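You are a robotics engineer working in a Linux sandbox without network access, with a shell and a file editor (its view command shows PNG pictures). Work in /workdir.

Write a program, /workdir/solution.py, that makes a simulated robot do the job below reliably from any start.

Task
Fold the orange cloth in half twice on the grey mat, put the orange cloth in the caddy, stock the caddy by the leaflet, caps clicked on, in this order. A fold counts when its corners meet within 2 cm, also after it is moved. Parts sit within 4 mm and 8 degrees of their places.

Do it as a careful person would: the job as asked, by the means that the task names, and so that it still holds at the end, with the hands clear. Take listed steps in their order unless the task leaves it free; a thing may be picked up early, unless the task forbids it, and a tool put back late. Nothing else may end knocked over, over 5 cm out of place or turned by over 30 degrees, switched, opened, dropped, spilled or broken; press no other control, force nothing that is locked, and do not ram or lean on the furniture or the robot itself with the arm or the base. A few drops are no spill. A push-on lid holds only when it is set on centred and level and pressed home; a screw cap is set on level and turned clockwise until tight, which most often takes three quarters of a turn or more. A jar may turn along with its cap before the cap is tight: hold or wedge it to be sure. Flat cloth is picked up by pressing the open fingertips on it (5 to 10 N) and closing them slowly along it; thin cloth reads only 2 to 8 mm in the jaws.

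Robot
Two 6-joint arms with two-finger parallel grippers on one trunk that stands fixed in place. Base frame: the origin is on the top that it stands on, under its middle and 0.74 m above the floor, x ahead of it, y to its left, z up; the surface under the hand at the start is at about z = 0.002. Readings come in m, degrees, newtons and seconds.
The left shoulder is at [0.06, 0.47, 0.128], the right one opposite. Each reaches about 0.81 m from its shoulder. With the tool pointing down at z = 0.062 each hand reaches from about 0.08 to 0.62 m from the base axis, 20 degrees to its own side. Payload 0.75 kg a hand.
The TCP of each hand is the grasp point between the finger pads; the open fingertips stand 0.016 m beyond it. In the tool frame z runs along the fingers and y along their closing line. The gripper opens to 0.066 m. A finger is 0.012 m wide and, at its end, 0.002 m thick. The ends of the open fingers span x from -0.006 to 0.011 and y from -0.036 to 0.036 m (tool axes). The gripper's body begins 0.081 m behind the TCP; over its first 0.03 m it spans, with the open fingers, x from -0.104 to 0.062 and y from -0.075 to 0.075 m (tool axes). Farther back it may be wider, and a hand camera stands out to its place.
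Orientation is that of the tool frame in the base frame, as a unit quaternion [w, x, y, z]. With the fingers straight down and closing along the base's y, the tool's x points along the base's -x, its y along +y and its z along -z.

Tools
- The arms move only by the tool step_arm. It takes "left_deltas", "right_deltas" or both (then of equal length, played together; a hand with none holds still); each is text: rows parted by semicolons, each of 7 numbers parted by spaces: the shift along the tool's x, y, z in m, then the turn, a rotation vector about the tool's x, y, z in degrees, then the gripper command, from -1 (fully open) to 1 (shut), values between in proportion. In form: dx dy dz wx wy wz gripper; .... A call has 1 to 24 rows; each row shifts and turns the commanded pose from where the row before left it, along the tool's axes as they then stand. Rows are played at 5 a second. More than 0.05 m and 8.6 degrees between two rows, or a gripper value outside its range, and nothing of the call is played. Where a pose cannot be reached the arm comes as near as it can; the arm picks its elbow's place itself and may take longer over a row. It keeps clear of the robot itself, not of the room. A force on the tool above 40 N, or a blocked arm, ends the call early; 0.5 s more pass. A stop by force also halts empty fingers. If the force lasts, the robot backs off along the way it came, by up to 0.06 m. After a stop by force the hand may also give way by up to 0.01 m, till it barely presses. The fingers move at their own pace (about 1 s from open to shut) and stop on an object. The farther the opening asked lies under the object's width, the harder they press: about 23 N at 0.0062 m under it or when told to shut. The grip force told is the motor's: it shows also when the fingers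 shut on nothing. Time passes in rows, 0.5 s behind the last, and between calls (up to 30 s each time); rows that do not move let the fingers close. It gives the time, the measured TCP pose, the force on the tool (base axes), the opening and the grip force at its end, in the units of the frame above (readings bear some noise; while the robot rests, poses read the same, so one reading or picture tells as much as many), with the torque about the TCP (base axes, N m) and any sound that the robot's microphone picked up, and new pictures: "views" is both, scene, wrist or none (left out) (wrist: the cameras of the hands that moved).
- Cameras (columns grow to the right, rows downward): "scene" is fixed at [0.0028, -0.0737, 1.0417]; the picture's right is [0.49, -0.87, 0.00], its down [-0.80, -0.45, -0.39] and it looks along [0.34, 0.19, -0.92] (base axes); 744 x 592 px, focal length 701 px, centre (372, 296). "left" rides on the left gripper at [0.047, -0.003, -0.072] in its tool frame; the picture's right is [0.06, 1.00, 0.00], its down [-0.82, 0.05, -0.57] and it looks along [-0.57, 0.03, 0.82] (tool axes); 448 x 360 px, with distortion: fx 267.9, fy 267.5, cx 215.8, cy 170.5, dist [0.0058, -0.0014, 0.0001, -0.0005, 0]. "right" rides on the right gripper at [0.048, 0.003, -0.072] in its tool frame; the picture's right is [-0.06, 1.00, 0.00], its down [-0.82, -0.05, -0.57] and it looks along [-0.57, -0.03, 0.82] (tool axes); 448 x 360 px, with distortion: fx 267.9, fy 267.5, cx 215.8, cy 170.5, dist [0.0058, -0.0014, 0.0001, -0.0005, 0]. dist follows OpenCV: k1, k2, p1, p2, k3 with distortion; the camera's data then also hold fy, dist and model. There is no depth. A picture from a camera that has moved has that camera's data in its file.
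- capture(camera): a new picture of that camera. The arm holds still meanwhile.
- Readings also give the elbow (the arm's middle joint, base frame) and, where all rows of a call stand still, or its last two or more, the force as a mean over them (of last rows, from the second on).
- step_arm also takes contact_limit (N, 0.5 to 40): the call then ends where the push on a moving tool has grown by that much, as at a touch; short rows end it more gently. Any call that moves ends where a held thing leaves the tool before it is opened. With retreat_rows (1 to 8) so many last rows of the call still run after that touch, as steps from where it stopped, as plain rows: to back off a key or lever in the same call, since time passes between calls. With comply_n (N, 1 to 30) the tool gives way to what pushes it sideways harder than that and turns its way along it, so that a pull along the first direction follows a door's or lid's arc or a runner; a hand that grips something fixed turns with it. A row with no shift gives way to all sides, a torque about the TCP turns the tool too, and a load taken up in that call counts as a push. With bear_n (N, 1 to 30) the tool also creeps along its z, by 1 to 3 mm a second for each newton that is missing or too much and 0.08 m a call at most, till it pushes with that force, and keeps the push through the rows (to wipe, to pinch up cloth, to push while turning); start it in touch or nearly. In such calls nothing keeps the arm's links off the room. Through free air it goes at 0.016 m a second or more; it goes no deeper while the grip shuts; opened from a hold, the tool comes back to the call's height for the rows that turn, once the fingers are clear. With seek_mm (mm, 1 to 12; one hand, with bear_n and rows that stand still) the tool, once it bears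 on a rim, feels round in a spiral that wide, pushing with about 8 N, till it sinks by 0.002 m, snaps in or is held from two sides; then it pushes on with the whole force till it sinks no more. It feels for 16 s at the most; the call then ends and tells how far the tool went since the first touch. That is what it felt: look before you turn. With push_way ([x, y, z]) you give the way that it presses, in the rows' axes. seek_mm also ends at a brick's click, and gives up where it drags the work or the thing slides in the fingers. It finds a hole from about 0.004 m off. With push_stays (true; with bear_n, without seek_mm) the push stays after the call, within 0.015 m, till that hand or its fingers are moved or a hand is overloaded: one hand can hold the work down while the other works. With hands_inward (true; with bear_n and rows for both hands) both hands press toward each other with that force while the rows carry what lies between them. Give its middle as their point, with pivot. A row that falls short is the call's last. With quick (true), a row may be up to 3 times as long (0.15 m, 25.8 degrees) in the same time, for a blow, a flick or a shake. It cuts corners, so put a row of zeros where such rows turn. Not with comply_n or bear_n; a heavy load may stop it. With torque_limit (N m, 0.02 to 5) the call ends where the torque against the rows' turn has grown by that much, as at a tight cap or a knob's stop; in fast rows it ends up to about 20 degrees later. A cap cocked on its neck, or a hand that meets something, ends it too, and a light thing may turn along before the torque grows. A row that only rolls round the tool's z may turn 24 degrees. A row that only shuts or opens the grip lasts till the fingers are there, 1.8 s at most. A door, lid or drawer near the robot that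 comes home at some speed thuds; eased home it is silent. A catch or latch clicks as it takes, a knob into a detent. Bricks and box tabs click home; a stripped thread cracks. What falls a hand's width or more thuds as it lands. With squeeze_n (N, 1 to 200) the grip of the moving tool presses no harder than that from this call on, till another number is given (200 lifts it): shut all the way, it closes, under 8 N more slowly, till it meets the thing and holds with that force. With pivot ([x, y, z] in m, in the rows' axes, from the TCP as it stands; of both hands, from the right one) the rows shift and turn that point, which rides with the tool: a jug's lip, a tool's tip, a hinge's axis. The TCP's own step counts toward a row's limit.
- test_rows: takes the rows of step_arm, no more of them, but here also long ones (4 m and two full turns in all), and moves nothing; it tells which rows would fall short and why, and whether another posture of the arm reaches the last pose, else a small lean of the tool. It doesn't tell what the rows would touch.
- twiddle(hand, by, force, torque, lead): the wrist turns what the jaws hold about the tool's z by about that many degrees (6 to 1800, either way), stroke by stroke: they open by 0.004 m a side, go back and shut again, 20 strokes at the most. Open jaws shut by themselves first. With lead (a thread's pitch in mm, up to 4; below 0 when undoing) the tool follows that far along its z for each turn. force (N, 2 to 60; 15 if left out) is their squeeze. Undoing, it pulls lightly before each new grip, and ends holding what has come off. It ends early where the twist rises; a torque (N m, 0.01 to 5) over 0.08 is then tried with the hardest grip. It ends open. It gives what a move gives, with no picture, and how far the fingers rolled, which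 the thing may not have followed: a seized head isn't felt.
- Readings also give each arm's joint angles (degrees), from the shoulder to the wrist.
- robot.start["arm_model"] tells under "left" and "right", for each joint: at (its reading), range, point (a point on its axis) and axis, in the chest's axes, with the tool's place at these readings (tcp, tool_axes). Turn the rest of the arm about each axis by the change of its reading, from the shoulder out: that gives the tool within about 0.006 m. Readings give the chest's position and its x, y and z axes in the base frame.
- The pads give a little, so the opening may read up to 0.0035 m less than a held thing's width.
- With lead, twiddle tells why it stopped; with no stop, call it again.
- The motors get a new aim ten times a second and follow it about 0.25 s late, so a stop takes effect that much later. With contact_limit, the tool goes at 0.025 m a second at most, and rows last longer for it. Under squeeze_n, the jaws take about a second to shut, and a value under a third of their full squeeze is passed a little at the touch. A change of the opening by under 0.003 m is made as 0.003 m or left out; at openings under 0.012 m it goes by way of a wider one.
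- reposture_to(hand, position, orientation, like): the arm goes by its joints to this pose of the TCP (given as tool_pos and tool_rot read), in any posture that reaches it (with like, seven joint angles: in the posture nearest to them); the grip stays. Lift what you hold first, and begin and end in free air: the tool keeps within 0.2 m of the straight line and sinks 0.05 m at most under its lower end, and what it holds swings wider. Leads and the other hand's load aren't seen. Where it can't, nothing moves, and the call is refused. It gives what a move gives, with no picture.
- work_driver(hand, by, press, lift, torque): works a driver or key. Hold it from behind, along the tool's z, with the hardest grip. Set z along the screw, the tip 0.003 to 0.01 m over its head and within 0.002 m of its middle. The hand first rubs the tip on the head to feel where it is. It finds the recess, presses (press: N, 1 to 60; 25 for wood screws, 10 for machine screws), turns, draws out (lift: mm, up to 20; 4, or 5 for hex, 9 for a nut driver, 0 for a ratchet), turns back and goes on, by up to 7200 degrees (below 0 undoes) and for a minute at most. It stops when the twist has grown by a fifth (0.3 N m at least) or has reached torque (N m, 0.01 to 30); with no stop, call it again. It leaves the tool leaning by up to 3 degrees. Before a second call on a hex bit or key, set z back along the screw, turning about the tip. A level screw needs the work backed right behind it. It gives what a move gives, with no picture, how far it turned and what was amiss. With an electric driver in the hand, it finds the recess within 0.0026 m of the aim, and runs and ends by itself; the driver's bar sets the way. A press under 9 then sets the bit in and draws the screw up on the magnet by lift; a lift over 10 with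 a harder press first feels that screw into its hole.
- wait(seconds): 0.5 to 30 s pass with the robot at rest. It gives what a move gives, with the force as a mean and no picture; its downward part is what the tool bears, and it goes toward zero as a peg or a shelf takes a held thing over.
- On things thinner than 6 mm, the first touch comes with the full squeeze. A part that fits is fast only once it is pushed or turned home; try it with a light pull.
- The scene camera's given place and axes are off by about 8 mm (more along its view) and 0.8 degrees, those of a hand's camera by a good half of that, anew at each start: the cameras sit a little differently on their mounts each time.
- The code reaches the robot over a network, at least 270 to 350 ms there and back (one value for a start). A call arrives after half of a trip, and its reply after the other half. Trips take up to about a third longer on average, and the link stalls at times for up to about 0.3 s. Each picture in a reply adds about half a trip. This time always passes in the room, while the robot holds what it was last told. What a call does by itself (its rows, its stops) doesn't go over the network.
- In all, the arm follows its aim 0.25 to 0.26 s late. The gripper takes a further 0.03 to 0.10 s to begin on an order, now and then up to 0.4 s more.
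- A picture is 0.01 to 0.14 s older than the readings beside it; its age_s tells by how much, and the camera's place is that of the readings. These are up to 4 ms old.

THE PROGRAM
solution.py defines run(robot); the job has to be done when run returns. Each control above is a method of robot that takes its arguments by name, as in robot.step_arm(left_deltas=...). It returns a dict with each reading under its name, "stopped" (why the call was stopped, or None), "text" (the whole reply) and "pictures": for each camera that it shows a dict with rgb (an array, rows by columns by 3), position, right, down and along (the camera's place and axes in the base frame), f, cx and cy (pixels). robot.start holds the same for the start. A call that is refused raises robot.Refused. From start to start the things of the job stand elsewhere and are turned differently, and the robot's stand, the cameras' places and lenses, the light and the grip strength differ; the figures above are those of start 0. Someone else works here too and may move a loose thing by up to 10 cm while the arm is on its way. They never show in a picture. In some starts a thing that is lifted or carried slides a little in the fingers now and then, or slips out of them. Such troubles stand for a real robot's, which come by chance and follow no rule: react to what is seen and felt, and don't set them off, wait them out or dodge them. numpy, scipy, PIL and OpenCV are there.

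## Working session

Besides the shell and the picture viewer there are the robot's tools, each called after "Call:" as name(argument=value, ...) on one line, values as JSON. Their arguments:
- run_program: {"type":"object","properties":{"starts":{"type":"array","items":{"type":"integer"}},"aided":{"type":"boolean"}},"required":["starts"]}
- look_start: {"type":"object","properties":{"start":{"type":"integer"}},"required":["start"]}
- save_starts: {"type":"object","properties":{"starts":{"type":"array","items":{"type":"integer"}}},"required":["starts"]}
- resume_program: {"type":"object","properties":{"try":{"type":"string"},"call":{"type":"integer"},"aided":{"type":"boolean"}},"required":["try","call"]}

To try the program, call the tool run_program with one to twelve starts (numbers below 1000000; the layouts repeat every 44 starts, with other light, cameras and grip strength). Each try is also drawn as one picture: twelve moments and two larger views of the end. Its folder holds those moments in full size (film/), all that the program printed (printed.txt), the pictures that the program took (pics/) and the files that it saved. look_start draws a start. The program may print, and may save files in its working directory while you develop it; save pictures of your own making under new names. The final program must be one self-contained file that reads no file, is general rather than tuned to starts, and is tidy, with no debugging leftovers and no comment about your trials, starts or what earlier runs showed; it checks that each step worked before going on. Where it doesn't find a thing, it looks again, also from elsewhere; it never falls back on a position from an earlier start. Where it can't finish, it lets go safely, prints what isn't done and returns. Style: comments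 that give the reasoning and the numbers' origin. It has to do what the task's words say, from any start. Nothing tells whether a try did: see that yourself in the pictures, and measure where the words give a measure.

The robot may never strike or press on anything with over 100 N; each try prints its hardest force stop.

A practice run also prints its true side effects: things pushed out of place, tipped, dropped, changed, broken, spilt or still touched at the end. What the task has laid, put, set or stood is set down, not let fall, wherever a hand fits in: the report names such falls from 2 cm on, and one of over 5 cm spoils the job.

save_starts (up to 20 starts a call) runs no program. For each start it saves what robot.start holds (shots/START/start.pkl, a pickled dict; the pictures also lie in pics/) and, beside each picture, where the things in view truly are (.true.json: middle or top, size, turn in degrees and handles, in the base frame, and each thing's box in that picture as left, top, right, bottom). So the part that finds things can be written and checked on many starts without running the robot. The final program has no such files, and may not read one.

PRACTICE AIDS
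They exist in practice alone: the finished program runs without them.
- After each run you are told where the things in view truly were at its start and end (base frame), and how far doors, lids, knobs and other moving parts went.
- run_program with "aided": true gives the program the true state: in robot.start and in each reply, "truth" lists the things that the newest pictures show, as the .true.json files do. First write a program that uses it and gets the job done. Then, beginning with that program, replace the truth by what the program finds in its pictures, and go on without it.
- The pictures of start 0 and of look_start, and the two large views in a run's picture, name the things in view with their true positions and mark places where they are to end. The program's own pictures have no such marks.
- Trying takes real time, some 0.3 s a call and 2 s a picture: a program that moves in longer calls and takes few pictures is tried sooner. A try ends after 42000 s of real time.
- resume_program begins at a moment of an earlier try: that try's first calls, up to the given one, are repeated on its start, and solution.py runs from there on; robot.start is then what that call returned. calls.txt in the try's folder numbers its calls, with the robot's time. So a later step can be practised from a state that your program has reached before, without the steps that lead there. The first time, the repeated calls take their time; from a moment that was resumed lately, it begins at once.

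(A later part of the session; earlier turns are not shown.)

```bash
cd /workdir; wc -l src/*.py; grep -n "LEANS" src/*.py; cat dev/build.py
```

```text
   171 src/a_kin.py
   487 src/b_view.py
   215 src/c_arm.py
   177 src/d_room.py
   269 src/e_find.py
   171 src/f_sheet.py
   220 src/g_cloth.py
   445 src/g_fold.py
   459 src/h_stock.py
    26 src/i_run.py
  2640 total
src/g_cloth.py:9:LEANS = range(-30, 46, 5)
src/g_cloth.py:176:            for flip in (0, 180) for off in range(-48, 49, 8) for lean in LEANS]
src/g_cloth.py:182:            for flip in (0, 180) for off in (0, -6, 6, -12, 12) for lean in LEANS]
src/g_cloth.py:194:                  for off in (0, -12, 12, -24, 24) for lean in LEANS for bank in {tilt[1], *BANKS}]
src/g_fold.py:41:        choices = [(0, at_height(p, CLOTH_Z), (yaw, lean, 0)) for yaw in range(-180, 180, 20) for lean in LEANS]
src/g_fold.py:65:                                       for yaw in range(0, 360, 20) for lean in LEANS]
src/g_fold.py:88:    stance = best_stance(room, {"right": [(0, tip, (yaw, lean, 0)) for yaw in range(0, 360, 20) for lean in LEANS]}, 0, (0, 0.05))
src/g_fold.py:393:               for flip in (1, -1) for lean in LEANS]
src/h_stock.py:317:LEANS = (48, -38)
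src/h_stock.py:335:        poses = [hinged(spot + UP * 0.01, yaw, lean) for lean in np.linspace(*LEANS, 5)]
src/h_stock.py:371:    first, last = LEANS[::-1] if toward(yaw) @ axis > 0.5 else LEANS
"""build.py dev [experiment.py] | final | lib"""
import sys,glob,re
parts=[open(f).read().rstrip('\n')+'\n' for f in sorted(glob.glob('/workdir/src/*.py'))]
src='\n\n'.join(parts)
if sys.argv[1]=='final':
    src='\n'.join(l for l in src.split('\n') if not l.rstrip().endswith('#DBG'))
    assert 'dbg' not in src.lower()
    open('/workdir/solution.py','w').write(src)
else:
    src=src.replace('def run(robot):','def main(robot):')+'\n\n'+open('/workdir/dev/hook.py').read()
    open('/workdir/dev/lib.py','w').write(src)
    if sys.argv[1]=='dev':
        if len(sys.argv)>2:src+='\n\n'+open(sys.argv[2]).read()
        src+='\n\ndef run(robot):\n    dev_run(robot, main)\n'
        open('/workdir/solution.py','w').write(src)
compile(src,'s','exec')
```

```bash
cd /workdir; cat src/g_fold.py
```

```text
# ---------------------------------------------------------------------------------------------
# Spreading and folding
# ---------------------------------------------------------------------------------------------

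def spread(arms, room, sheet, handled):
    """Hang the cloth by two neighbouring corners and lay it out, so that it trails as it lay.

    Gives the way that it was laid, 1 for ahead and -1 for back, or 0 if no such corners are in reach.
    handled: where the last tries pinched it or left its held corners; others are tried first.
    """
    options = []
    for doubt, ends in sheet.hems():
        for (left, right), way in zip(itertools.permutations(ends), (-1, 1)):
            turn = abs(wrap(heading(left[0] - right[0]) - 90))
            again = [sum(norm(corner - p) < 0.03 for p in handled) for corner, _, _ in ends]
            if turn < 100:
                options.append((doubt + turn / 10 + 30 * sum(again) + 150 * min(again), way, {"left": left, "right": right}))
    for doubt, way, corners in sorted((option for option in options if option[0] < 330), key=lambda option: option[0])[:6]:
        # The hem is held a little taut, and laid 0.02 beyond its place, which the tug takes back.
        ends = {side: work_place(room.world) + [way * (SIDE / 2 + 0.02), sign * (SIDE / 2 - 0.007), 0]
                for side, sign in zip(SHOULDER, (1, -1))}
        choices = {side: corner_choices(at_height(p, CLOTH_Z), along, across) for side, (p, along, across) in corners.items()}
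        turns = {side: wrap(along - corners[side][1]) for side, along in zip(SHOULDER, (-90, 90))}
        plan = plan_laying(room, choices, PINCH, ends, turns, 90 - 90 * way, glide(SIDE - 0.03, 0.04))
        if plan:
            dbg_pair(doubt, corners, way)  #DBG
            if take(arms, sheet, plan[0], PINCH):
                lay(arms, plan, 0.034)
                handled[:] = ends.values()
            else:
                handled += [corner for corner, _, _ in corners.values()]
            return way
    return 0


def toss(arms, room, sheet, count):
    """Hang the cloth by one point and draw it out over the mat, which turns other corners up."""
    place = work_place(room.world)
    points = [sheet.rim[k] + toward(inward) * 0.03 for _, k, inward in sheet.peaks()[:4]] + [sheet.middle]
    for way, p, side in itertools.product(np.roll([-60, 70, -90, 40], -count), points, ("right", "left")):
        choices = [(0, at_height(p, CLOTH_Z), (yaw, lean, 0)) for yaw in range(-180, 180, 20) for lean in LEANS]
        plan = plan_laying(room, {side: choices}, PINCH, {side: place + toward(way) * 0.13}, {side: 0}, way, glide(0.28, 0))
        if plan:
            dbg("## toss", side)  #DBG
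            if take(arms, sheet, plan[0], PINCH):
                lay(arms, plan, 0.034)
            return
    raise Trouble("the cloth lies out of reach")


def tug(arms, room, sheet, way):
    """Draw the cloth by two corners ahead (way 1) or back (-1); that unrolls the hem which trails.

    Shut fingertips do it by friction, as a pinch would roll another hem. They also go apart till
    the hem between them is taut. Says whether the corners are in reach.
    """
    frame = sheet.taut().frame(0)
    outward = {"left": 90 - 45 * way, "right": 45 * way - 90}
    corners = {side: sheet.nearest(frame[k] + toward(outward[side]) * 0.02)
               for side, k in zip(SHOULDER, (0, 3) if way > 0 else (1, 2))}
    across = corners["left"] - corners["right"]
    # Friction bends the soft arms toward each other, by 0.016 on the way out and 0.002 on the way back.
    apart = unit(across) * (np.clip(SIDE + 0.005 - norm(across), 0, 0.03) + (0.016 if way > 0 else 0.002)) / 2
    stance = best_stance(room, {side: [(0, at_height(p - toward(outward[side]) * 0.016, CLOTH_Z), (yaw, lean, 0))
                                       for yaw in range(0, 360, 20) for lean in LEANS]
                                for side, p in corners.items()}, 0, (0, 0.05))
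    dbg_plan([stance])  #DBG
    if stance and come_down(arms, sheet, stance, 0):
        # The stroke takes them 0.02 past the work place, which keeps them short of the parts.
        ahead = work_place(room.world)[0] - np.mean([p[0] for p in corners.values()])
        stroke = np.clip(SIDE / 2 + 0.02 + way * ahead, 0.025, 0.065)
        tracks = arms.track({side: [shifted(arms, side, toward(0) * way * stroke + apart * sign)]
                             for side, sign in zip(SHOULDER, (1, -1))}, 0.008)
        arms.play({side: [(arms.joints(side), 0)] * 4 + track + track[-1:] for side, track in tracks.items()}, bear_n=4)
        rise(arms, stance)
    return bool(stance)


def untuck(arms, room, sheet):
    """Roll out a small corner that stays tucked under: it sticks to the mat when the cloth on it is rubbed inward.

    Gives the way that it was rubbed, as spread() does, so that the next tug takes the wave out.
    """
    frame, gaps = sheet.taut().frame(0), sheet.taut().shape(0)[1]
    corner = frame[gaps.argmax()]
    inward = unit(frame.mean(0) - corner)
    tip = at_height(corner + inward * (gaps.max() + 0.007), CLOTH_Z)
    stance = best_stance(room, {"right": [(0, tip, (yaw, lean, 0)) for yaw in range(0, 360, 20) for lean in LEANS]}, 0, (0, 0.05))
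    dbg("## untuck", round(gaps.max() * 1e3), bool(stance))  #DBG
    if stance and come_down(arms, sheet, stance, 0):
        for force in (5, 8):
            rub(arms, "right", stance["right"], 0, force, inward * 0.025)
    return np.sign(inward[0])


def strip_places(world):
    """Frames where the strip may be laid, the best first.

    Both hands have to reach its far end, so it lies as far left as it may: on the mat, and with
    room for a finger between the far end of its crease and the caddy.
    """
    mat = world.pose("mat")[0]
    edge = mat[1] + MAT_HALF[0] - 0.006
    for way, less in sorted(itertools.product((84, 78, 90, 72, 96), np.arange(0, 0.06, 0.008)),
                            key=lambda option: abs(option[0] - 83) + 400 * option[1]):
        length, width = toward(way - 90) * SIDE, toward(way) * (SIDE / 2 + 0.005)
        frame = np.array([width, 0 * width, length, length + width])
        ahead = mat[0] - MAT_HALF[1] + 0.016 - frame[:, 0].min()
        left = min(edge - frame[:, 1].max(), min(0.015, caddy_side(world) - 0.056) - frame[3, 1])
        yield frame + [ahead, left - less, MAT_TOP]


def fold_first(arms, room, sheet):
    """Both ends of the crease to be are pinched, so that the cloth hangs doubled, and it is laid down so."""
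    frame = sheet.taut().frame(0)
    # The near half comes to lie on top, and would come out 0.006 too long if pinched at the middle.
    points = {side: (frame[near] + frame[far]) / 2 + unit(frame[near] - frame[far]) * less
              for side, near, far, less in (("left", 1, 0, 0.0035), ("right", 2, 3, 0.002))}
    choices = {}
    for side, other in itertools.permutations(points):
        inward = heading(points[other] - points[side])
        edge = sheet.edge(points[side] + toward(inward) * 0.05, inward + 180)
        choices[side] = edge_choices(at_height(edge, CLOTH_Z), inward)
    line = choices["left"][0][1] - choices["right"][0][1]
    for strip in strip_places(room.world):
        along, across = strip_axes(strip)
        if not all(plan_second(room, strip + [0.004, off, 0]) for off in (0.006, -0.006)):
            continue
        turn = wrap(heading(along) - heading(line))
        middle = (strip[0] + strip[3]) / 2 - across * 0.015     # the crease falls beyond the fingers
        ends = {side: middle + sign * along * norm(line) / 2 for side, sign in zip(SHOULDER, (1, -1))}
        plan = plan_laying(room, choices, PINCH, ends, dict.fromkeys(SHOULDER, turn), heading(across), glide(SIDE / 2, 0.05))
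        if plan:
            dbg("## way", round(heading(across)), (strip[[0, 3], :2] * 1e3).round().astype(int).tolist())  #DBG
            if take(arms, sheet, plan[0], PINCH, at_hems=True):
                lay(arms, plan)
            return
    raise Trouble("there is no room to fold the cloth")


GU=.013;GV=.034;LV=.048;PAT=.018;CZ=.016;CI=.03;CO=0;RZ=.016;WS=.009;CS=.007;CJ=.06;WA=89;LR=((0,0,.02),(0,0,.05),(0,0,.12))


def strip_axes(frame):
    """Along the strip toward the robot, and across it from the hems to the crease."""
    near_crease, near_hems, far_hems, far_crease = frame
    return unit(near_hems - far_hems + near_crease - far_crease), unit(near_crease - near_hems + far_crease - far_hems)


def inner_finger(place):
    """Where the left hand's nip holds the upper layer."""
    tip, (yaw, _, _) = place
    return tip + toward(yaw - 90) * NIP / 2


def plan_page(room, frame, nipped):
    """Routes on which the hands turn the strip's far half over like a page, or None.

    The right one banks, so that what it holds is nearly turned over, and the left one tilts away
    from it as the parts leave room. They stop short by as much cloth as lies in and round their fingers.
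    """
    def usable(side, pose):
        return reachable(side, *pose) and room.clearance(pose, 0.04) > 0.012

    def beside(other, back, z, ahead):
        tip = at_height(frame[0] - across * 0.012 - along * (back + (inner_finger(nipped) - frame[3]) @ along - 0.01), z)
        ahead += max(0, nipped[1][1] - 30)    # righted by more, the hand would curl the flap's end back
        tilts = sorted(itertools.product(range(0, 41, 8), range(2, 45, 8)), key=lambda t: t[0] + abs(t[1] - 35))
        poses = (tip_pose(tip, (heading(-along), ahead - less, -tilt)) for less, tilt in tilts)
        return next((pose for pose in poses if usable("left", pose) and hands_gap({"left": pose, "right": other}) > 0.012), None)

    along, across = strip_axes(frame)
    for bank, lean in ((40, 0), (36, 5), (30, 10)):
        right = [tip_pose(at_height(frame[1] + across * GU - along * back, z), (heading(across), lean + more, -bank * share))
                 for back, z, more, share in ((0.21, 0.06, 28, -0.25), (0.16, 0.088, 24, 0), (0.115, 0.085, 18, 0.35),
                                              (0.07, 0.055, 6, 0.85), (GV + 0.005, 0.03, 0, 1), (GV, RZ, 0, 1))]
        if all(usable("right", pose) for pose in right):
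            left = [beside(other, *stop) for other, stop in zip(right, (
                (0.185, 0.074, 15), (0.15, 0.083, 8), (0.11, 0.08, 0), (0.07, 0.054, -4), (LV + 0.005, 0.031, -5), (LV, 0.02, -5)))]
            if all(left):
                return {"left": left, "right": right}
    return None


def plan_second(room, frame):
    """The left hand's stance at the far end of the crease, and the routes of plan_page(); or None."""
    along, across = strip_axes(frame)
    # The crease is a loop about 0.01 high, which the views from the hems' side show 0.004 too far out.
    choices = [(2 * off + 1000 * inset + 2 * abs(bank - 15), frame[3] + along * inset - across * 0.004, (heading(-along) - off, lean, -bank))
               for inset in (0.014, 0.022) for off in (0, 10, 20, 30) for lean in range(0, 46, 5) for bank in (0, 5, 10, 15)]
    stance = best_stance(room, {"left": choices}, NIP, (0, 0.05))
    page = stance and plan_page(room, frame, stance["left"])
    dbg_second(stance, page)  #DBG
    return page and (stance, page)


def wall_route(frame, stance, turned):
    """The left hand's arc about the diagonal from the far hems' corner, to 5 degrees past upright."""
    along, across = strip_axes(frame)
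    diagonal, outward = unit(along + across), unit(across - along)
    tip = inner_finger(stance) + along * 0.005
    foot = frame[2] + diagonal * ((tip - frame[2]) @ diagonal) - outward * WS
    radius = (tip - foot) @ outward - 0.008     # the cloth bends round rather than sharply
    route = [tip_pose(at_height(tip, 0.018), stance[1])]
    for angle, (_, R) in zip(np.radians(np.linspace(25, WA, 5)), between("left", route[0], turned, np.linspace(0.2, 1, 5))):
        route.append((foot + radius * (outward * np.cos(angle) + UP * np.sin(angle)) - R @ TIP, R))
    return route


def clamp_wall(arms, frame):
    """Lower the right hand's jaws round the wall near its foot, and shut them. Says whether they hold two layers.

    They bank, so that the outer finger gets under a lower layer that has hardly risen, and the
    inner one stays off what lies on the mat, which it would drag along.
    """
    along, across = strip_axes(frame)
    diagonal, foot = unit(along + across), frame[2] + unit(along - across) * (CO + WS)
    for inset in (CI, CI + 0.008):
        outside, stance = ({"right": (foot + diagonal * way, (heading(diagonal), 35, 10))} for way in (0.006, inset))
        arms.jaws["right"] = CJ
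        arms.move("right", raised(outside, 0.07)["right"], rest=1)
        arms.move("right", raised(stance, CZ + 0.014)["right"], step=0.01, rest=1)
        arms.settle(raised(stance, CZ + 0.008), 0.002, 2)
        arms.move("right", raised(stance, CZ)["right"], rest=1)
        dbg_snap(arms, "down"); dbg_rel(arms, "down")  #DBG
        shut_shifting(arms, "right", unit(along - across) * CS)
        dbg("pinch", arms.opening("left"), arms.opening("right")); dbg_rel(arms, "shut")  #DBG
        if arms.opening("right") > 0.0018:
            return True
        arms.set_jaws({"right": CJ}, rows=2)
    rise(arms, ["right"], 0.15)
    return False


def fold_second(arms, room, sheet):
    """A pinch takes only the layer on top. So the left hand lifts the far end by the crease, till it
    stands like a wall along a diagonal; there the right hand can take both layers by their faces."""
    frame = sheet.frame(FOLD_WAY) + UP * MAT_TOP
    along, across = strip_axes(frame)
    dbg_rel(arms, "start", heading(across))  #DBG
    plan = plan_second(room, frame)
    if not plan:
        raise Trouble("the strip lies out of reach")
    stance, page = plan
    dbg_plan([stance])  #DBG
    arms.jaws["right"] = CJ
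    travel(arms, {"right": tip_pose(at_height(frame[2], SAFE_Z), (heading(along + across), 35, 0))})
    if not come_down(arms, sheet, stance, NIP, 0.007):
        return
    dbg_more(arms, "astride", "left")  #DBG
    if not nip(arms, "left", toward(stance["left"][1][0] - 90)):
        return let_go(arms, stance)
    dbg_more(arms, "nipped", "left")  #DBG
    wall = wall_route(frame, stance["left"], page["left"][0])
    arms.move("left", wall[0], rest=1)
    arms.move("left", *wall[1:], step=0.01, rest=1)
    dbg_more(arms, "wall", "left")  #DBG
    if not (holds_cloth(arms, "left") and clamp_wall(arms, frame)):
        arms.move("left", *wall[-2::-1], step=0.01)
        return let_go(arms, stance)
    arms.move_all({side: route[:-1] for side, route in page.items()}, step=0.012, rest=1)
    arms.move_all({side: route[-1:] for side, route in page.items()}, step=0.006, rest=1)
    dbg_rel(arms, "low"); dbg_snap(arms, "low"); dbg("pinch", [arms.opening(s) for s in SHOULDER], arms.tip("right")[2].round(4))  #DBG

    dbg_more(arms, "low", "left")  #DBG
    # Half-open jaws would drag the flap along. They open wide, with the lower finger staying where it is.
    arms.set_jaws({"left": NIP, "right": 0.012})
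    track = arms.track({"right": [shifted(arms, "right", unit(UP - along) * 0.013)]}, 0.0045)["right"]
    arms.play({"right": [(joints, opening) for (joints, _), opening in zip(track + track[-1:], np.linspace(0.012, 0.04, len(track) + 1))]})
    dbg_more(arms, "o40", "left")  #DBG
    routes = {"left": [shifted(arms, "left", along * way + across * out + UP * z) for way, out, z in LR],
              "right": [shifted(arms, "right", along * way + UP * z) for way, z in ((0.03, 0), (0.035, 0.03), (0.02, 0.06))]}
    if MORE[0]:  #DBG
        for k in range(2): arms.move_all({s: r[k:k + 1] for s, r in routes.items()}, step=0.01); dbg_more(arms, "up", "left")  #DBG
        routes = {s: r[2:] for s, r in routes.items()}  #DBG
    arms.move_all(routes, step=0.01)
    dbg_rel(arms, "laid")  #DBG
    square_up(arms, room, sheet.edge(frame[1] + across * 0.02 - along * 0.03, heading(along)) - across * 0.02, along, across)


def end_edges(view, corner, along, across):
    """How far the outline and the top layer lie back from the strip's near corner, beside the hems.

    Seen aslant from that end, a layer's edge is a step from the shade under it to its lit top. The
    top layer's is the farthest, and lies about 0.012 high; the outline lies 0.005 high.
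    """
    inward, back = np.arange(-0.02, 0.04, 0.001), np.arange(-0.022, 0.045, 0.0005)
    pixels = view.pixels(at_height(corner, 0.012) + inward[:, None, None] * across - back[:, None] * along)
    cloth = ndimage.binary_fill_holes(sample(view.orange(), pixels, 0, False) > 0)
    rows = np.argmax(cloth[:, back > 0.02].mean(1) > 0.9) + np.arange(5, 20)
    if rows[-1] >= len(inward):
        raise Trouble("the second fold has no corner")
    light, cloth, pixels = ndimage.gaussian_filter(sample(view.light, pixels), (1, 0.5))[rows], cloth[rows], pixels[rows]
    steps = (light[:, 3:] - light[:, :-3] > 0.18) & cloth[:, 3:]
    outline = np.median((corner - view.on_plane(pixels[np.arange(len(rows)), cloth.argmax(1)], 0.005)) @ along)
    return outline, max(outline, np.median(np.where(steps, back[:-3], -np.inf).max(1)))


def square_up(arms, room, corner, along, across):
    """Pat the flap's corner down, and draw the flap on till its two layers lie evenly about those under it.

    Letting go scatters it by 0.006, and cloth can only be pulled; that is why it was laid short.
    """
    travel(arms, {"left": PARKED["left"]})
    rub(arms, "right", (corner + unit(across - along) * PAT, (heading(across - along), 0, 0)), 0.016, 5)
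    dbg_rel(arms, "patted")  #DBG
    poses = (looking_at(corner + (across - along) * 0.009, heading(-along) + turn, 10, 0.045) for turn in (0, 15, 30, 45))
    pose = next((pose for pose in poses if reachable("right", *pose) and room.clearance(pose, FULL_OPENING) > 0.012), None)
    if not pose:
        raise Trouble("the second fold cannot be seen")
    for strokes_left in range(4, -1, -1):
        arms.jaws["right"] = FULL_OPENING
        outline, top = end_edges(*arms.look({"right": pose}), corner, along, across)
        lack = (outline + top) / 2 - 0.003
        dbg("pinch edges %.1f %.1f" % (outline * 1e3, top * 1e3)); dbg_snap(arms, "edges")  #DBG
        if lack < 0.001 or not strokes_left:
            break
        # The soft arm's first 0.003 go into taking up the friction.
        place = corner + across * 0.026 - along * (top + 0.022), (heading(across) - 45, 0, 0)
        rub(arms, "right", place, 0, 2, along * (1.3 * lack + 0.003))
        dbg_rel(arms, "stroked")  #DBG
    if top - outline > 0.019:
        raise Trouble("the corners of the second fold do not meet")


def flaws(sheet, way, length, width):
    """How far the sides are off a rectangle's, and how far its corners lie off the outline."""
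    sides, gaps = sheet.shape(way)
    return sides - [length, width, length, width], gaps


def is_flat(sheet, slack=0.005, nick=0.0):
    # The bridged outline reads 0.005 large, and its corners lie up to 0.006 beyond the cloth's.
    sides, gaps = flaws(sheet.taut(), 0, SIDE + 0.005, SIDE + 0.005)
    return sheet.area > 0.99 - 2 * slack and max(*np.abs(sides), *gaps - nick) < 0.009 + slack


def is_strip(sheet):
    sides, gaps = flaws(sheet, FOLD_WAY, SIDE / 2 + 0.003, SIDE)
    return 0.48 < sheet.area < 0.57 and np.abs(sides - [0, 0.004, 0, 0.004]).max() < 0.018 and gaps.max() < 0.017


def is_packet(sheet):
    sides, gaps = flaws(sheet, FOLD_WAY, SIDE / 2, SIDE / 2)
    # A tangled flap draws the second crease in, and layers that lie askew leave a notch at the free corner.
    return 0.252 < sheet.area < 0.3 and np.abs(sides).max() < 0.022 and gaps.max() < 0.014 and gaps[1] < 0.011


def flatten(arms, room, count):
    """Spread and tug the cloth till it lies flat and square. Gives it as it then lies."""
    way, areas, handled, nicked = 0, [], [], itertools.cycle((False, True))
    for rounds in range(30):
        sheet = look_at_cloth(arms)
        dbg_look(arms, sheet, 0)  #DBG
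        # Each spreading adds creases, so the demands ease as the rounds go by.
        if is_flat(sheet, min(0.0004 * rounds, 0.005)):
            return sheet
        # Tugs go to and fro, the first against the way it was laid, as long as two of them gain anything.
        areas.append(sheet.area)
        if way and sheet.area > 0.86 and (len(areas) < 4 or len(areas) < 6 and areas[-1] > areas[-3] + 0.015):
            way = -way
            if tug(arms, room, sheet, way):
                continue
        # A cut corner mostly comes out with one more spreading.
        stubborn = is_flat(sheet, nick=0.008) and next(nicked)
        way, areas = untuck(arms, room, sheet) if stubborn else spread(arms, room, sheet, handled), []
        if not way:
            toss(arms, room, sheet, next(count))
    raise Trouble("the cloth could not be spread")


def is_stowed(sheet, world):
    """Whether it lies within the tray's walls, still about a quarter of the cloth in size."""
    beyond = np.abs(world.own("caddy", sheet.rim) - TRAY_MIDDLE)[:, :2] - TRAY_HALF
    dbg("beyond", beyond.max(0))  #DBG
    return beyond.max() < 0.02 and 0.19 < sheet.area < 0.31


SH_=.06;SA=8;SI=.018;SE=.08


def stow(arms, room, sheet):
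    """Draw the packet over the tray's wall by the corner where both creases meet.

    Hung up it would curl into a cone, in which the layers part; trailing low they keep together.
    It meets the wall corner first, so that its sides ride up, and swings in line inside the tray.
    """
    _, free, _, closed = sheet.frame(FOLD_WAY)
    trail, tray = heading(closed - free), room.world.point("caddy", TRAY_MIDDLE)
    inward = 90 + wrap(heading(room.world.pose("caddy")[1][:, 0]), 90)
    # The inner finger stands on four layers. Banked, the outer one still reaches the mat and takes them all.
    choices = [(0, at_height(closed - toward(trail) * SI, MAT_TOP), (trail + 90 * flip, lean, 9 * flip))
               for flip in (1, -1) for lean in LEANS]
    stops = [at_height(closed - toward(trail) * 0.03, SH_)]
    stops += [at_height(tray + rot_z(inward - 45 + SA) @ [ahead, left, 0], z) for ahead, left, z in (
        (-0.13, 0, SH_), (-0.06, 0.003, SH_), (0, 0.006, SH_ - 0.005), (0.045, 0.009, 0.04), (SE, 0.011, 0.016))]
    for stance in good_stances(room, {"left": choices}, WIDE_NIP, (0, 0.05)):
        plan, lag = [stance], trail
        for before, tip in zip([stops[0], *stops], stops):
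            # The wrist follows the packet, which swings in like a trailer on a bar of 0.12.
            step = at_height(tip - before, 0)
            lag += wrap(heading(step) - lag) * (1 - np.exp(-norm(step) / 0.12))
            plan.append(plan[-1] and carried(room, plan[-1], {"left": tip}, {"left": stance["left"][1][0] + lag - trail}))
        dbg_plan(plan)  #DBG
        if plan[-1]:
            break
    else:
        raise Trouble("there is no way to draw the cloth into the caddy")
    travel(arms, {"right": PARKED["right"]})
    if come_down(arms, sheet, stance, WIDE_NIP, 0.009):
        if nip(arms, "left", -toward(trail), 5):
            dbg("pinch", arms.opening("left"))  #DBG
            for place in plan[1:]:
                arms.move("left", tip_pose(*place["left"]), step=0.01)
                dbg_trail(arms)  #DBG
        let_go(arms, stance)


def carry_out(arms, room, sheet, step, ready, done):
    """Take a step, again if it left the cloth as it was. Gives the cloth as it then lies."""
    for _ in range(3):
        step(arms, room, sheet)
        sheet = look_at_cloth(arms, step is stow)
        dbg_look(arms, sheet, [fold_first, fold_second, stow].index(step) + 1)  #DBG
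        if done(sheet):
            return sheet
        if not ready(sheet):
            break
    raise Trouble("the cloth does not lie as it should")


def fold_and_stow(arms, room):
    """Each step starts from what a look finds; after a poor one the cloth is spread out again."""
    count = itertools.count()
    for tries_left in range(4, -1, -1):
        sheet = flatten(arms, room, count)
        try:
            sheet = carry_out(arms, room, sheet, fold_first, is_flat, is_strip)
            sheet = carry_out(arms, room, sheet, fold_second, is_strip, is_packet)
            return carry_out(arms, room, sheet, stow, is_packet, lambda stowed: is_stowed(stowed, room.world))
        except Trouble as reason:
            dbg("## STOP", reason)  #DBG
            if not tries_left:
                raise
            toss(arms, room, look_at_cloth(arms), next(count))
```

```bash
cd /workdir; cat src/h_stock.py src/i_run.py
```

```text
# ---------------------------------------------------------------------------------------------
# Stocking the caddy
# ---------------------------------------------------------------------------------------------

HAND = "left"       # the parts and the caddy stand on its side
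# The leaflet's steps after the cloth: (part, socket, what it goes on, its foot's height on that).
LEAFLET = (("bottle", 0, None, 0), ("blue cap", 0, "bottle", 0.072), ("blower", 1, None, 0),
           ("tube", 2, None, 0), ("black cap", 2, "tube", 0.068),
           ("pot", 3, None, 0), ("lid", 3, "pot", 0.036))
PADS = np.array([0.0, 0.0, 0.009])    # where the pads meet a part, in the tool frame


class Mishap(Exception):
    """The hand has lost its part or has met something."""


def left_view(arms, room, load=None):
    """The hand's picture, with a note of where parts cover it."""
    view = arms.view(HAND)
    view.covered = covers(view, room, room.feet)
    if load:
        view.covered |= load.part.cover(view, load.pose(view.tool))
    view.covered = grow(view.covered, 3)
    return view


def left_views(arms, room, poses, load=None):
    views = []
    for pose in poses:
        travel(arms, {HAND: pose}, look=True)
        views.append(left_view(arms, room, load))
    return views


def note_parts(room, views, names):
    """Find these parts anew, the striking ones first."""
    for name in names:
        room.feet.pop(name, None)
    for name in (name for name in PARTS if name in names):
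        foot = find_part(room, name, views)
        if foot is not None:
            room.feet[name] = foot


def find_loose(arms, room, views):
    """Find all loose parts in these views; for what stays missing, look from other sides."""
    loose = [name for name in PARTS if name not in room.stocked]
    note_parts(room, views, loose)
    missing = [name for name in loose if name not in room.feet]
    if missing:
        views = views + left_views(arms, room, ELSEWHERE)
        note_parts(room, views, missing)
    dbg("found", {n: (f[:2] * 1e3).round().astype(int).tolist() for n, f in room.feet.items()})  #DBG
    return views


def look_round(arms, room):
    arms.jaws[HAND] = FULL_OPENING
    return find_loose(arms, room, seek_caddy(arms, room))


def seek_caddy(arms, room, load=None):
    views = []
    for poses in ([pair[HAND] for pair in SURVEY], ELSEWHERE):
        views += left_views(arms, room, poses, load)
        if caddy_in_place(room.world, views) or find_caddy(room.world, views):
            return views
    raise Trouble("the caddy was not found")


def best_yaw(room, tip, opening, skip):
    """The turn of the upright hand that leaves it most room, as far as that matters."""
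    outward = heading(tip - SHOULDER[HAND])

    def cost(turn):
        poses = [tip_pose(at_height(tip, z), (outward + turn, 0, 0)) for z in (tip[2], SAFE_Z)]
        return (abs(turn) / 20 + 3000 * max(0, 0.02 - room.clearance(poses[0], opening, skip))
                + max(strain(HAND, pose) for pose in poses))
    return outward + min(range(-150, 151, 10), key=cost)


def holds(arms, part):
    # The pads give by up to 0.0035 and the rubber bulb by some more.
    return arms.opening(HAND) > 2 * part.radius - 0.009


class Load:
    """A part in the fingers. own is its pose in the tool frame, with x toward the camera."""

    def __init__(self, arms, name, foot):
        self.arms, self.name, self.part, self.origin = arms, name, PARTS[name], foot
        p, R = arms.pose(HAND)
        self.own = R.T @ (foot - p) * [1, 0, 1], np.diag([1.0, -1.0, -1.0])
        self.grasped = self.own[0][0]

    def check(self):
        if not holds(self.arms, self.part):
            raise Mishap

    def pose(self, tool):
        return tool[0] + tool[1] @ self.own[0], tool[1] @ self.own[1]

    def height_over(self, place):
        return self.pose(self.arms.pose(HAND))[0][2] - place[2]

    def mend(self, tool, foot):
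        """Take up where the foot was seen. The grasp explains 2 mm; for more it has swung on the pads."""
        own = (foot - tool[0]) @ tool[1]
        swing = own[0] - np.clip(own[0], self.grasped - 0.002, self.grasped + 0.002)
        self.own = own, rot_y(np.degrees(swing / (own - PADS)[2])) @ np.diag([1.0, -1.0, -1.0])

    def tool_for(self, foot, yaw):
        """The tool pose that has the part upright with its foot here."""
        R = tool_rot(yaw)
        R = rot(np.degrees(np.cross(R @ self.own[1][:, 2], UP))) @ R
        return foot - R @ self.own[0], R


def descend(arms, pose, heights):
    """Down to the pose by stages. Each mends the last one's miss without turning a joint back."""
    return all(arms.move(HAND, (pose[0] + UP * h, pose[1]), step=0.012, rest=1) for h in heights)


def confirm(room, name, view):
    """The foot of a part as this view has it, if it stands about where it is expected, or None."""
    part, free, expected = PARTS[name], [unhidden(view, room, name)], room.parts()[name]
    pose = part.fit([view], upright(expected), STANDING, free)
    dbg("see", name, ((pose[0] - expected) * 1e3).round(1), np.round(part.likeness([view], pose, free)[0], 2)); dbg_part(view, [(name, pose)], "over " + name)  #DBG
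    if part.likeness([view], pose, free)[0] > 0.4:
        return at_height(pose[0], expected[2])
    room.misses.append((name, expected))
    return None


def pick_up(arms, room, name):
    """Take hold of a standing part from above. Gives its Load, or None if it has to be sought."""
    part = PARTS[name]
    opening = min(2 * part.radius + 0.018, FULL_OPENING)

    def over(height, back=0.0):
        return tip_pose(room.feet[name] - toward(yaw) * back + UP * height, (yaw, 0, 0))

    # Things get moved, so it and the tall parts round it are looked at before the hand goes down.
    yaw = best_yaw(room, room.feet[name] + UP * part.grip, opening, (name,))
    arms.jaws[HAND] = FULL_OPENING
    view, = left_views(arms, room, [over(0.18, 0.04)])
    for other in ("blower", "tube", "pot", "bottle"):
        found = find_part(room, other, [view]) if other in room.feet else None
        if found is not None and norm(found - room.feet[other]) > 0.015:
            return None
    found = confirm(room, name, view)
    if found is None:
        return None
    room.feet[name], arms.jaws[HAND] = found, opening
    if not arms.move(HAND, over(0.15), over(part.height + 0.012), look=True):
        return None
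    found = confirm(room, name, arms.view(HAND))
    if found is None:
        return None
    room.feet[name] = found
    if not descend(arms, over(part.grip), (0.008, 0)):
        return None
    arms.set_jaws({HAND: 0}, look=True, squeeze_n=part.squeeze)
    load = Load(arms, name, found)
    dbg("grip", name, arms.opening(HAND), arms.reply["left_grasp_force"], (load.own[0] * 1e3).round(1)); dbg_held(arms, load)  #DBG
    if not holds(arms, part):
        arms.set_jaws({HAND: opening})
        room.misses.append((name, found))
        return None
    del room.feet[name]
    return load


def arc_middle(view, centre, radius, image):
    """The middle of a level circle, from the falling edge along its side toward the camera, or None."""
    outward = np.array([toward(heading(view.at - centre) + a) for a in range(-64, 65, 8)])
    for span in (7, 4, 3):
        points = centre + radius * outward
        i, found, _ = view.find_edges(points, np.cross(UP, outward), outward, image, span, 0.25)
        if len(i) < 11:
            return None
        beyond = norm(view.on_plane(found, centre[2]) - centre) - radius
        fit = least_squares(lambda shift: outward[i, :2] @ shift - beyond, [0, 0], loss="cauchy", f_scale=3e-4)
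        centre = centre + [*fit.x, 0]
    return centre


def take_aim(arms, room, load, own, rim, skip):
    """Bring a part over its place. Gives that place as the arm has to aim at it and the hand's yaw."""
    world, part = room.world, load.part
    for _ in range(3):
        yaw = best_yaw(room, world.point("caddy", own) + UP * (part.grip + 0.008), 2 * part.radius + 0.01, skip)
        p, R = load.tool_for(world.point("caddy", own), yaw)
        view, = left_views(arms, room, [(at_height(p, SAFE_Z), R)], load)
        load.check()
        if caddy_in_place(world, [view]):
            break
        seek_caddy(arms, room, load)
    else:
        raise Trouble("the caddy does not stay in its place")
    p, R = load.tool_for(world.point("caddy", own), yaw)
    arms.move(HAND, (at_height(p, SAFE_Z), R), (p + UP * (rim + 0.018), R), look=True)
    load.check()
    view = left_view(arms, room, load)
    caddy_in_place(world, [view], CLOSE)
    return view.for_arm(world.point("caddy", own)), yaw


def feel_about(arms, load, aim, yaw, count, pitch):
    """Tool poses for so many tries round the aim, each with the part lifted clear over it first.

    The play of a fit is finer than the arm's aim. The tries follow a sunflower's spiral.
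    """
    for k in range(count):
        p, R = load.tool_for(aim + pitch * np.sqrt(k) * toward(137.5 * k), yaw)
        height = load.height_over(aim)
        if k:
            arms.push(HAND, shifted(arms, HAND, UP * 0.005), rows=2)
        arms.move(HAND, (p + UP * (height + (0.003 if k else -0.002)), R), rest=1)
        load.check()
        yield p, R


def sink(arms, load, aim, pose, heights):
    """Lower a part by stages for as long as it follows, so that it meets a rim with a few N only."""
    for height in heights:
        way = load.height_over(aim) - height
        if way > 0.002:
            arms.push(HAND, (pose[0] + UP * height, pose[1]), rows=2 + int(way / 0.006))
            dbg_at(arms, load, aim)  #DBG
        if load.height_over(aim) > height + 0.0025:
            return False
    return True


def set_in(arms, room, load, socket, aim, yaw, pitch):
    """One try at lowering a part into its socket, which leaves it half a mm of play all round."""
    # Held a little away from the camera, the foot leaves a dark gap to the socket's rim that shows where both are.
    for back in (0.002, 0.005):
        p, R = load.tool_for(aim + toward(yaw) * back, yaw)
        arms.move(HAND, (p + UP * (SOCKET_DEPTH + 0.012), R), (p + UP * (SOCKET_DEPTH + 0.006), R), step=0.006, look=True)
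        load.check()
        view = arms.view(HAND)
        mouth, foot = room.world.point("caddy", SOCKETS[socket]), load.pose(view.tool)[0]
        level = np.exp(view.light)
        level /= np.median(level[view.teal()])
        seen = arc_middle(view, mouth, SOCKET_RADII[socket], -level), arc_middle(view, foot, load.part.profile[0, 1], level)
        dbg("gap", [None if a is None else ((a - b) @ R * 1e3)[:2].round(1).tolist() for a, b in zip(seen, (mouth, foot))]); dbg_held(arms, load, SOCKETS[socket])  #DBG
        if all(middle is not None for middle in seen):
            aim = view.for_arm(seen[0] - UP * SOCKET_DEPTH)
            load.mend(view.tool, seen[1])
            break
    for p, R in feel_about(arms, load, aim, yaw, 5, pitch):
        if sink(arms, load, aim, (p, R), SOCKET_DEPTH - np.array([0.003, 0.007])):
            arms.push(HAND, (p, R), 3)
            dbg_at(arms, load, aim, 3)  #DBG
            # A part that has slid down between the fingers meets the floor that much sooner.
            if load.height_over(aim) < 0.008:
                return True
    return False


def press_on(arms, load, aim, yaw, rim, pitch):
    """One try at pressing a cap home, which is heard as a snap."""
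    descend(arms, load.tool_for(aim, yaw), (rim + 0.009, rim + 0.003))
    snaps = arms.snaps
    for k, (p, R) in enumerate(feel_about(arms, load, aim, yaw, 10, pitch)):
        # Half a mm off, a cap stops on the neck's bead, 4 to 9 mm high; much force there would twist it.
        # One that has slid in the fingers only seems to stop there, so a fair push is tried now and then.
        if sink(arms, load, aim, (p, R), (max(rim - 0.005, 0.004), 0.004, 0)) or k % 3 == 2:
            for force in (8, 13, 18, 23, 28, 33):
                short = load.height_over(aim)
                if arms.snaps > snaps or (short > 0.003 and force > 18):
                    break
                arms.push(HAND, (p + UP * short, R), force, 2)
                dbg_at(arms, load, aim, force)  #DBG
        if arms.snaps > snaps:
            return True
    return False


def put_in(arms, room, load, socket, under, seat):
    """Set a part in its socket or press a cap on. Says whether it got home."""
    part = load.part
    own = SOCKETS[socket] + UP * (seat - SOCKET_DEPTH)
    rim = PARTS[under].height - seat if under else SOCKET_DEPTH
    for pitch in (0.0007, 0.001):
        aim, yaw = take_aim(arms, room, load, own, rim, (under,))
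        if under:
            home = press_on(arms, load, aim, yaw, rim, pitch)
        else:
            home = set_in(arms, room, load, socket, aim, yaw, pitch)
        arms.push(HAND, arms.pose(HAND), rows=2)
        if home:
            arms.set_jaws({HAND: 2 * part.radius + 0.01}, rows=2)
            room.stocked[load.name] = own
        arms.move(HAND, shifted(arms, HAND, UP * (part.height - part.grip + 0.02)), step=0.012)
        if home:
            return True
    return False


def put_back(arms, room, load):
    """Stand a part where it came from. A new grasp mends whatever it did in the fingers."""
    part = load.part
    opening = min(2 * part.radius + 0.018, FULL_OPENING)
    p, R = load.tool_for(load.origin, best_yaw(room, load.origin + UP * part.grip, opening, ()))
    travel(arms, {HAND: (p + UP * 0.015, R)})
    sink(arms, load, load.origin, (p, R), (0.008, 0.003, -0.002))
    arms.set_jaws({HAND: opening}, rows=4)
    room.feet[load.name] = load.origin
    arms.move(HAND, shifted(arms, HAND, UP * (part.height - part.grip + 0.02)), step=0.012)


# The hand can't lie flat on the table, so it turns a part by leaning from one side to the other. At these
# leans its camera and its housing stay 0.01 over the top; by the last 4 degrees a part rights itself.
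LEANS = (48, -38)
HINGE = np.array([0.002, 0.0, 0.009])     # the point between the pads that it leans about


def hinged(point, yaw, lean):
    R = tool_rot(yaw, lean)
    return point - R @ HINGE, R


def turning_place(room, near):
    """A spot and a yaw where there is room to lean both ways with a part. It shows best on the wood."""
    hand = np.vstack([BODY_POINTS[::3], finger_points(FULL_OPENING)[::9]])

    def off_mat(spot):
        return (np.abs(room.world.own("mat", spot)[:2]) - MAT_HALF).max()

    def cost(choice):
        spot, yaw = choice
        poses = [hinged(spot + UP * 0.01, yaw, lean) for lean in np.linspace(*LEANS, 5)]
        leaps = np.abs(np.diff([inverse(HAND, *pose) for pose in poses], axis=0))
        if leaps.max() > 45 or not all(reachable(HAND, *pose, margin=12) for pose in poses):
            return np.inf
        clear = min(room.distance(p + hand @ R.T).min() for p, R in poses)
        roomy = min(clear, 0.04) + min(room.distance(spot[None])[0], 0.09)
        return 0.1 * norm(spot - near) + 0.2 * (off_mat(spot) < 0) - roomy if clear > 0.008 else np.inf

    spots = [np.array([x, y, 0]) for x in np.arange(0.02, 0.5, 0.04) for y in np.arange(-0.08, 0.6, 0.04)]
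    spots = [spot for spot in spots if room.on_table(spot) and room.on_table(spot + [0, 0.07, 0])
             and min(room.distance(spot[None])[0], abs(off_mat(spot))) > 0.035]
    choice = min(itertools.product(spots, range(0, 360, 30)), key=cost, default=None)
    if choice is None or cost(choice) == np.inf:
        raise Trouble("there is no room to stand a fallen part up")
    return choice


def stand_up(arms, room, name, pose):
    """Stand up a part that lies on its side or stands on its head. Gives the spot where it then is."""
    part, axis = PARTS[name], pose[1][:, 2]
    loose = min(2 * part.radius + 0.014, FULL_OPENING)
    on_end, on_side = max(part.middle, 0.009), part.radius      # heights of the grip
    if axis[2] < -0.7:
        heights, yaws = (on_end, on_side, on_end), range(0, 360, 15)
    else:
        heights, yaws = (on_side, on_end), (heading(-axis), heading(axis))
    middle = at_height(pose[0] + axis * on_end, heights[0])

    def cost(angles):
        return (abs(angles[1]) / 2 + max(strain(HAND, hinged(middle + UP * h, *angles)) for h in (0, 0.05))
                + 3000 * max(0, 0.01 - room.clearance(hinged(middle, *angles), loose)))

    yaw, lean = min(itertools.product(yaws, range(-30, 31, 10)), key=cost)
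    if cost((yaw, lean)) > 150:
        raise Trouble(f"the {name} has fallen where the hand can't take it")
    # Swinging the tips forward raises the end that points ahead.
    first, last = LEANS[::-1] if toward(yaw) @ axis > 0.5 else LEANS
    spot, spot_yaw = turning_place(room, at_height(middle, 0))
    dbg("stand", name, len(heights), int(yaw), lean, first, spot, spot_yaw)  #DBG

    def at(height, lean):
        return hinged(spot + UP * height, spot_yaw, lean)

    def expect(done):
        if not done:
            arms.set_jaws({HAND: loose}, rows=2)
            raise Mishap

    def grip():
        expect(arms.set_jaws({HAND: 0}, squeeze_n=part.squeeze) and holds(arms, part))

    def set_down(height, lean):
        expect(descend(arms, at(height + 0.002, lean), (0.008, 0)) and holds(arms, part))
        arms.set_jaws({HAND: loose}, rows=4)

    arms.jaws[HAND] = loose
    expect(travel(arms, {HAND: hinged(middle + UP * 0.045, yaw, lean)}))
    expect(arms.move(HAND, hinged(middle, yaw, lean), step=0.005, rest=1, contact_limit=20))
    grip()
    expect(travel(arms, {HAND: at(heights[0] + 0.03, lean)}))
    set_down(heights[0], lean)
    for before, after in itertools.pairwise(heights):
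        # The loosened fingers keep it from rolling away while they go round it.
        expect(arms.move(HAND, *(at(before + 0.001, angle) for angle in np.linspace(lean, first, 9)[1:]), rest=1))
        grip()
        clear = np.hypot(on_end, on_side) + 0.012
        expect(arms.move(HAND, *(at(clear, angle) for angle in np.linspace(first, last, 9)), step=0.012))
        set_down(after, last)
        lean = last
    arms.move(HAND, shifted(arms, HAND, UP * (part.height - on_end + 0.03)), step=0.012)
    return spot


def look_closely(arms, room, place, turn):
    """Views from up to four sides, with the fingertips over all that is tall."""
    arms.jaws[HAND] = FULL_OPENING
    poses = check_poses(HAND, place + UP * 0.015, turn + np.array([-135, -45, 45, 135]), (-10,) * 4, 0.18)
    return left_views(arms, room, poses or check_poses(HAND, place, (-20, 20), (15, 15), 0.18))


def recover(arms, room, name, views, near, turn):
    """Find a part that may have fallen near this place, and leave it standing on its foot."""
    part = PARTS[name]
    room.feet.pop(name, None)
    pose = find_fallen(room, name, views, near)[1]
    place = pose and at_height(pose[0] + pose[1][:, 2] * part.middle, 0)
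    for _ in range(3 if pose else 0):      # which end of a lying cap is open shows only once it stands
        score, pose = find_fallen(room, name, look_closely(arms, room, place, turn), place, [place])
        dbg("fallen", name, place, round(score, 2), pose and pose[1][:, 2], dbg_truth(SH[name]))  #DBG
        if score < 0.15 * room.trust(name, place):
            break
        if pose[1][2, 2] > 0.7:
            room.feet[name] = at_height(pose[0], 0)
            return
        place, views = stand_up(arms, room, name, pose), []
    note_parts(room, views, [name])


def stock(arms, room, name, place):
    dbg_tag(name); dbg_save("pre" + name.replace(" ", ""), arms, feet=room.feet, stocked=room.stocked)  #DBG
    near, may_have_fallen = room.world.point("caddy", SOCKETS[0]), False
    for attempt in range(6):
        load = None
        try:
            if attempt or name not in room.feet:
                views = look_round(arms, room)
            if may_have_fallen or attempt > 1:
                recover(arms, room, name, views, at_height(near, 0), 30 * (attempt % 3 - 1))
            if name not in room.feet:
                continue
            load = pick_up(arms, room, name)
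            if load and put_in(arms, room, load, *place):
                dbg_result(arms, room, name)  #DBG
                return
            if load:
                put_back(arms, room, load)
        except Mishap:
            pass
        except Trouble:
            if load:
                put_back(arms, room, load)
            raise
        near, may_have_fallen = arms.tip(HAND), bool(load)
        dbg_lost(arms, name, load)  #DBG
    raise Trouble(f"the {name} is not in its place")
# ---------------------------------------------------------------------------------------------
# The job
# ---------------------------------------------------------------------------------------------

def withdraw(arms):
    """Open both hands, which hold nothing aloft, and take them clear."""
    arms.set_jaws({side: max(0.026, min(arms.opening(side) + 0.012, FULL_OPENING)) for side in SHOULDER}, rows=2)
    travel(arms, PARKED)


def run(robot):
    arms = Arms(robot, World())
    room, to_do = Room(arms.world), ["cloth", *(step[0] for step in LEAFLET)]
    try:
        views = survey(arms)
        dbg_save("survey", arms)  #DBG
        find_loose(arms, room, [view for view in views if view.side == HAND][:len(SURVEY)])
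        fold_and_stow(arms, room)
        to_do.remove("cloth")
        look_round(arms, room)
        for name, *place in LEAFLET:
            stock(arms, room, name, place)
            to_do.remove(name)
    except (Trouble, robot.Refused) as reason:
        print(f"Not done: {', '.join(to_do)} ({reason}).")
    withdraw(arms)
```

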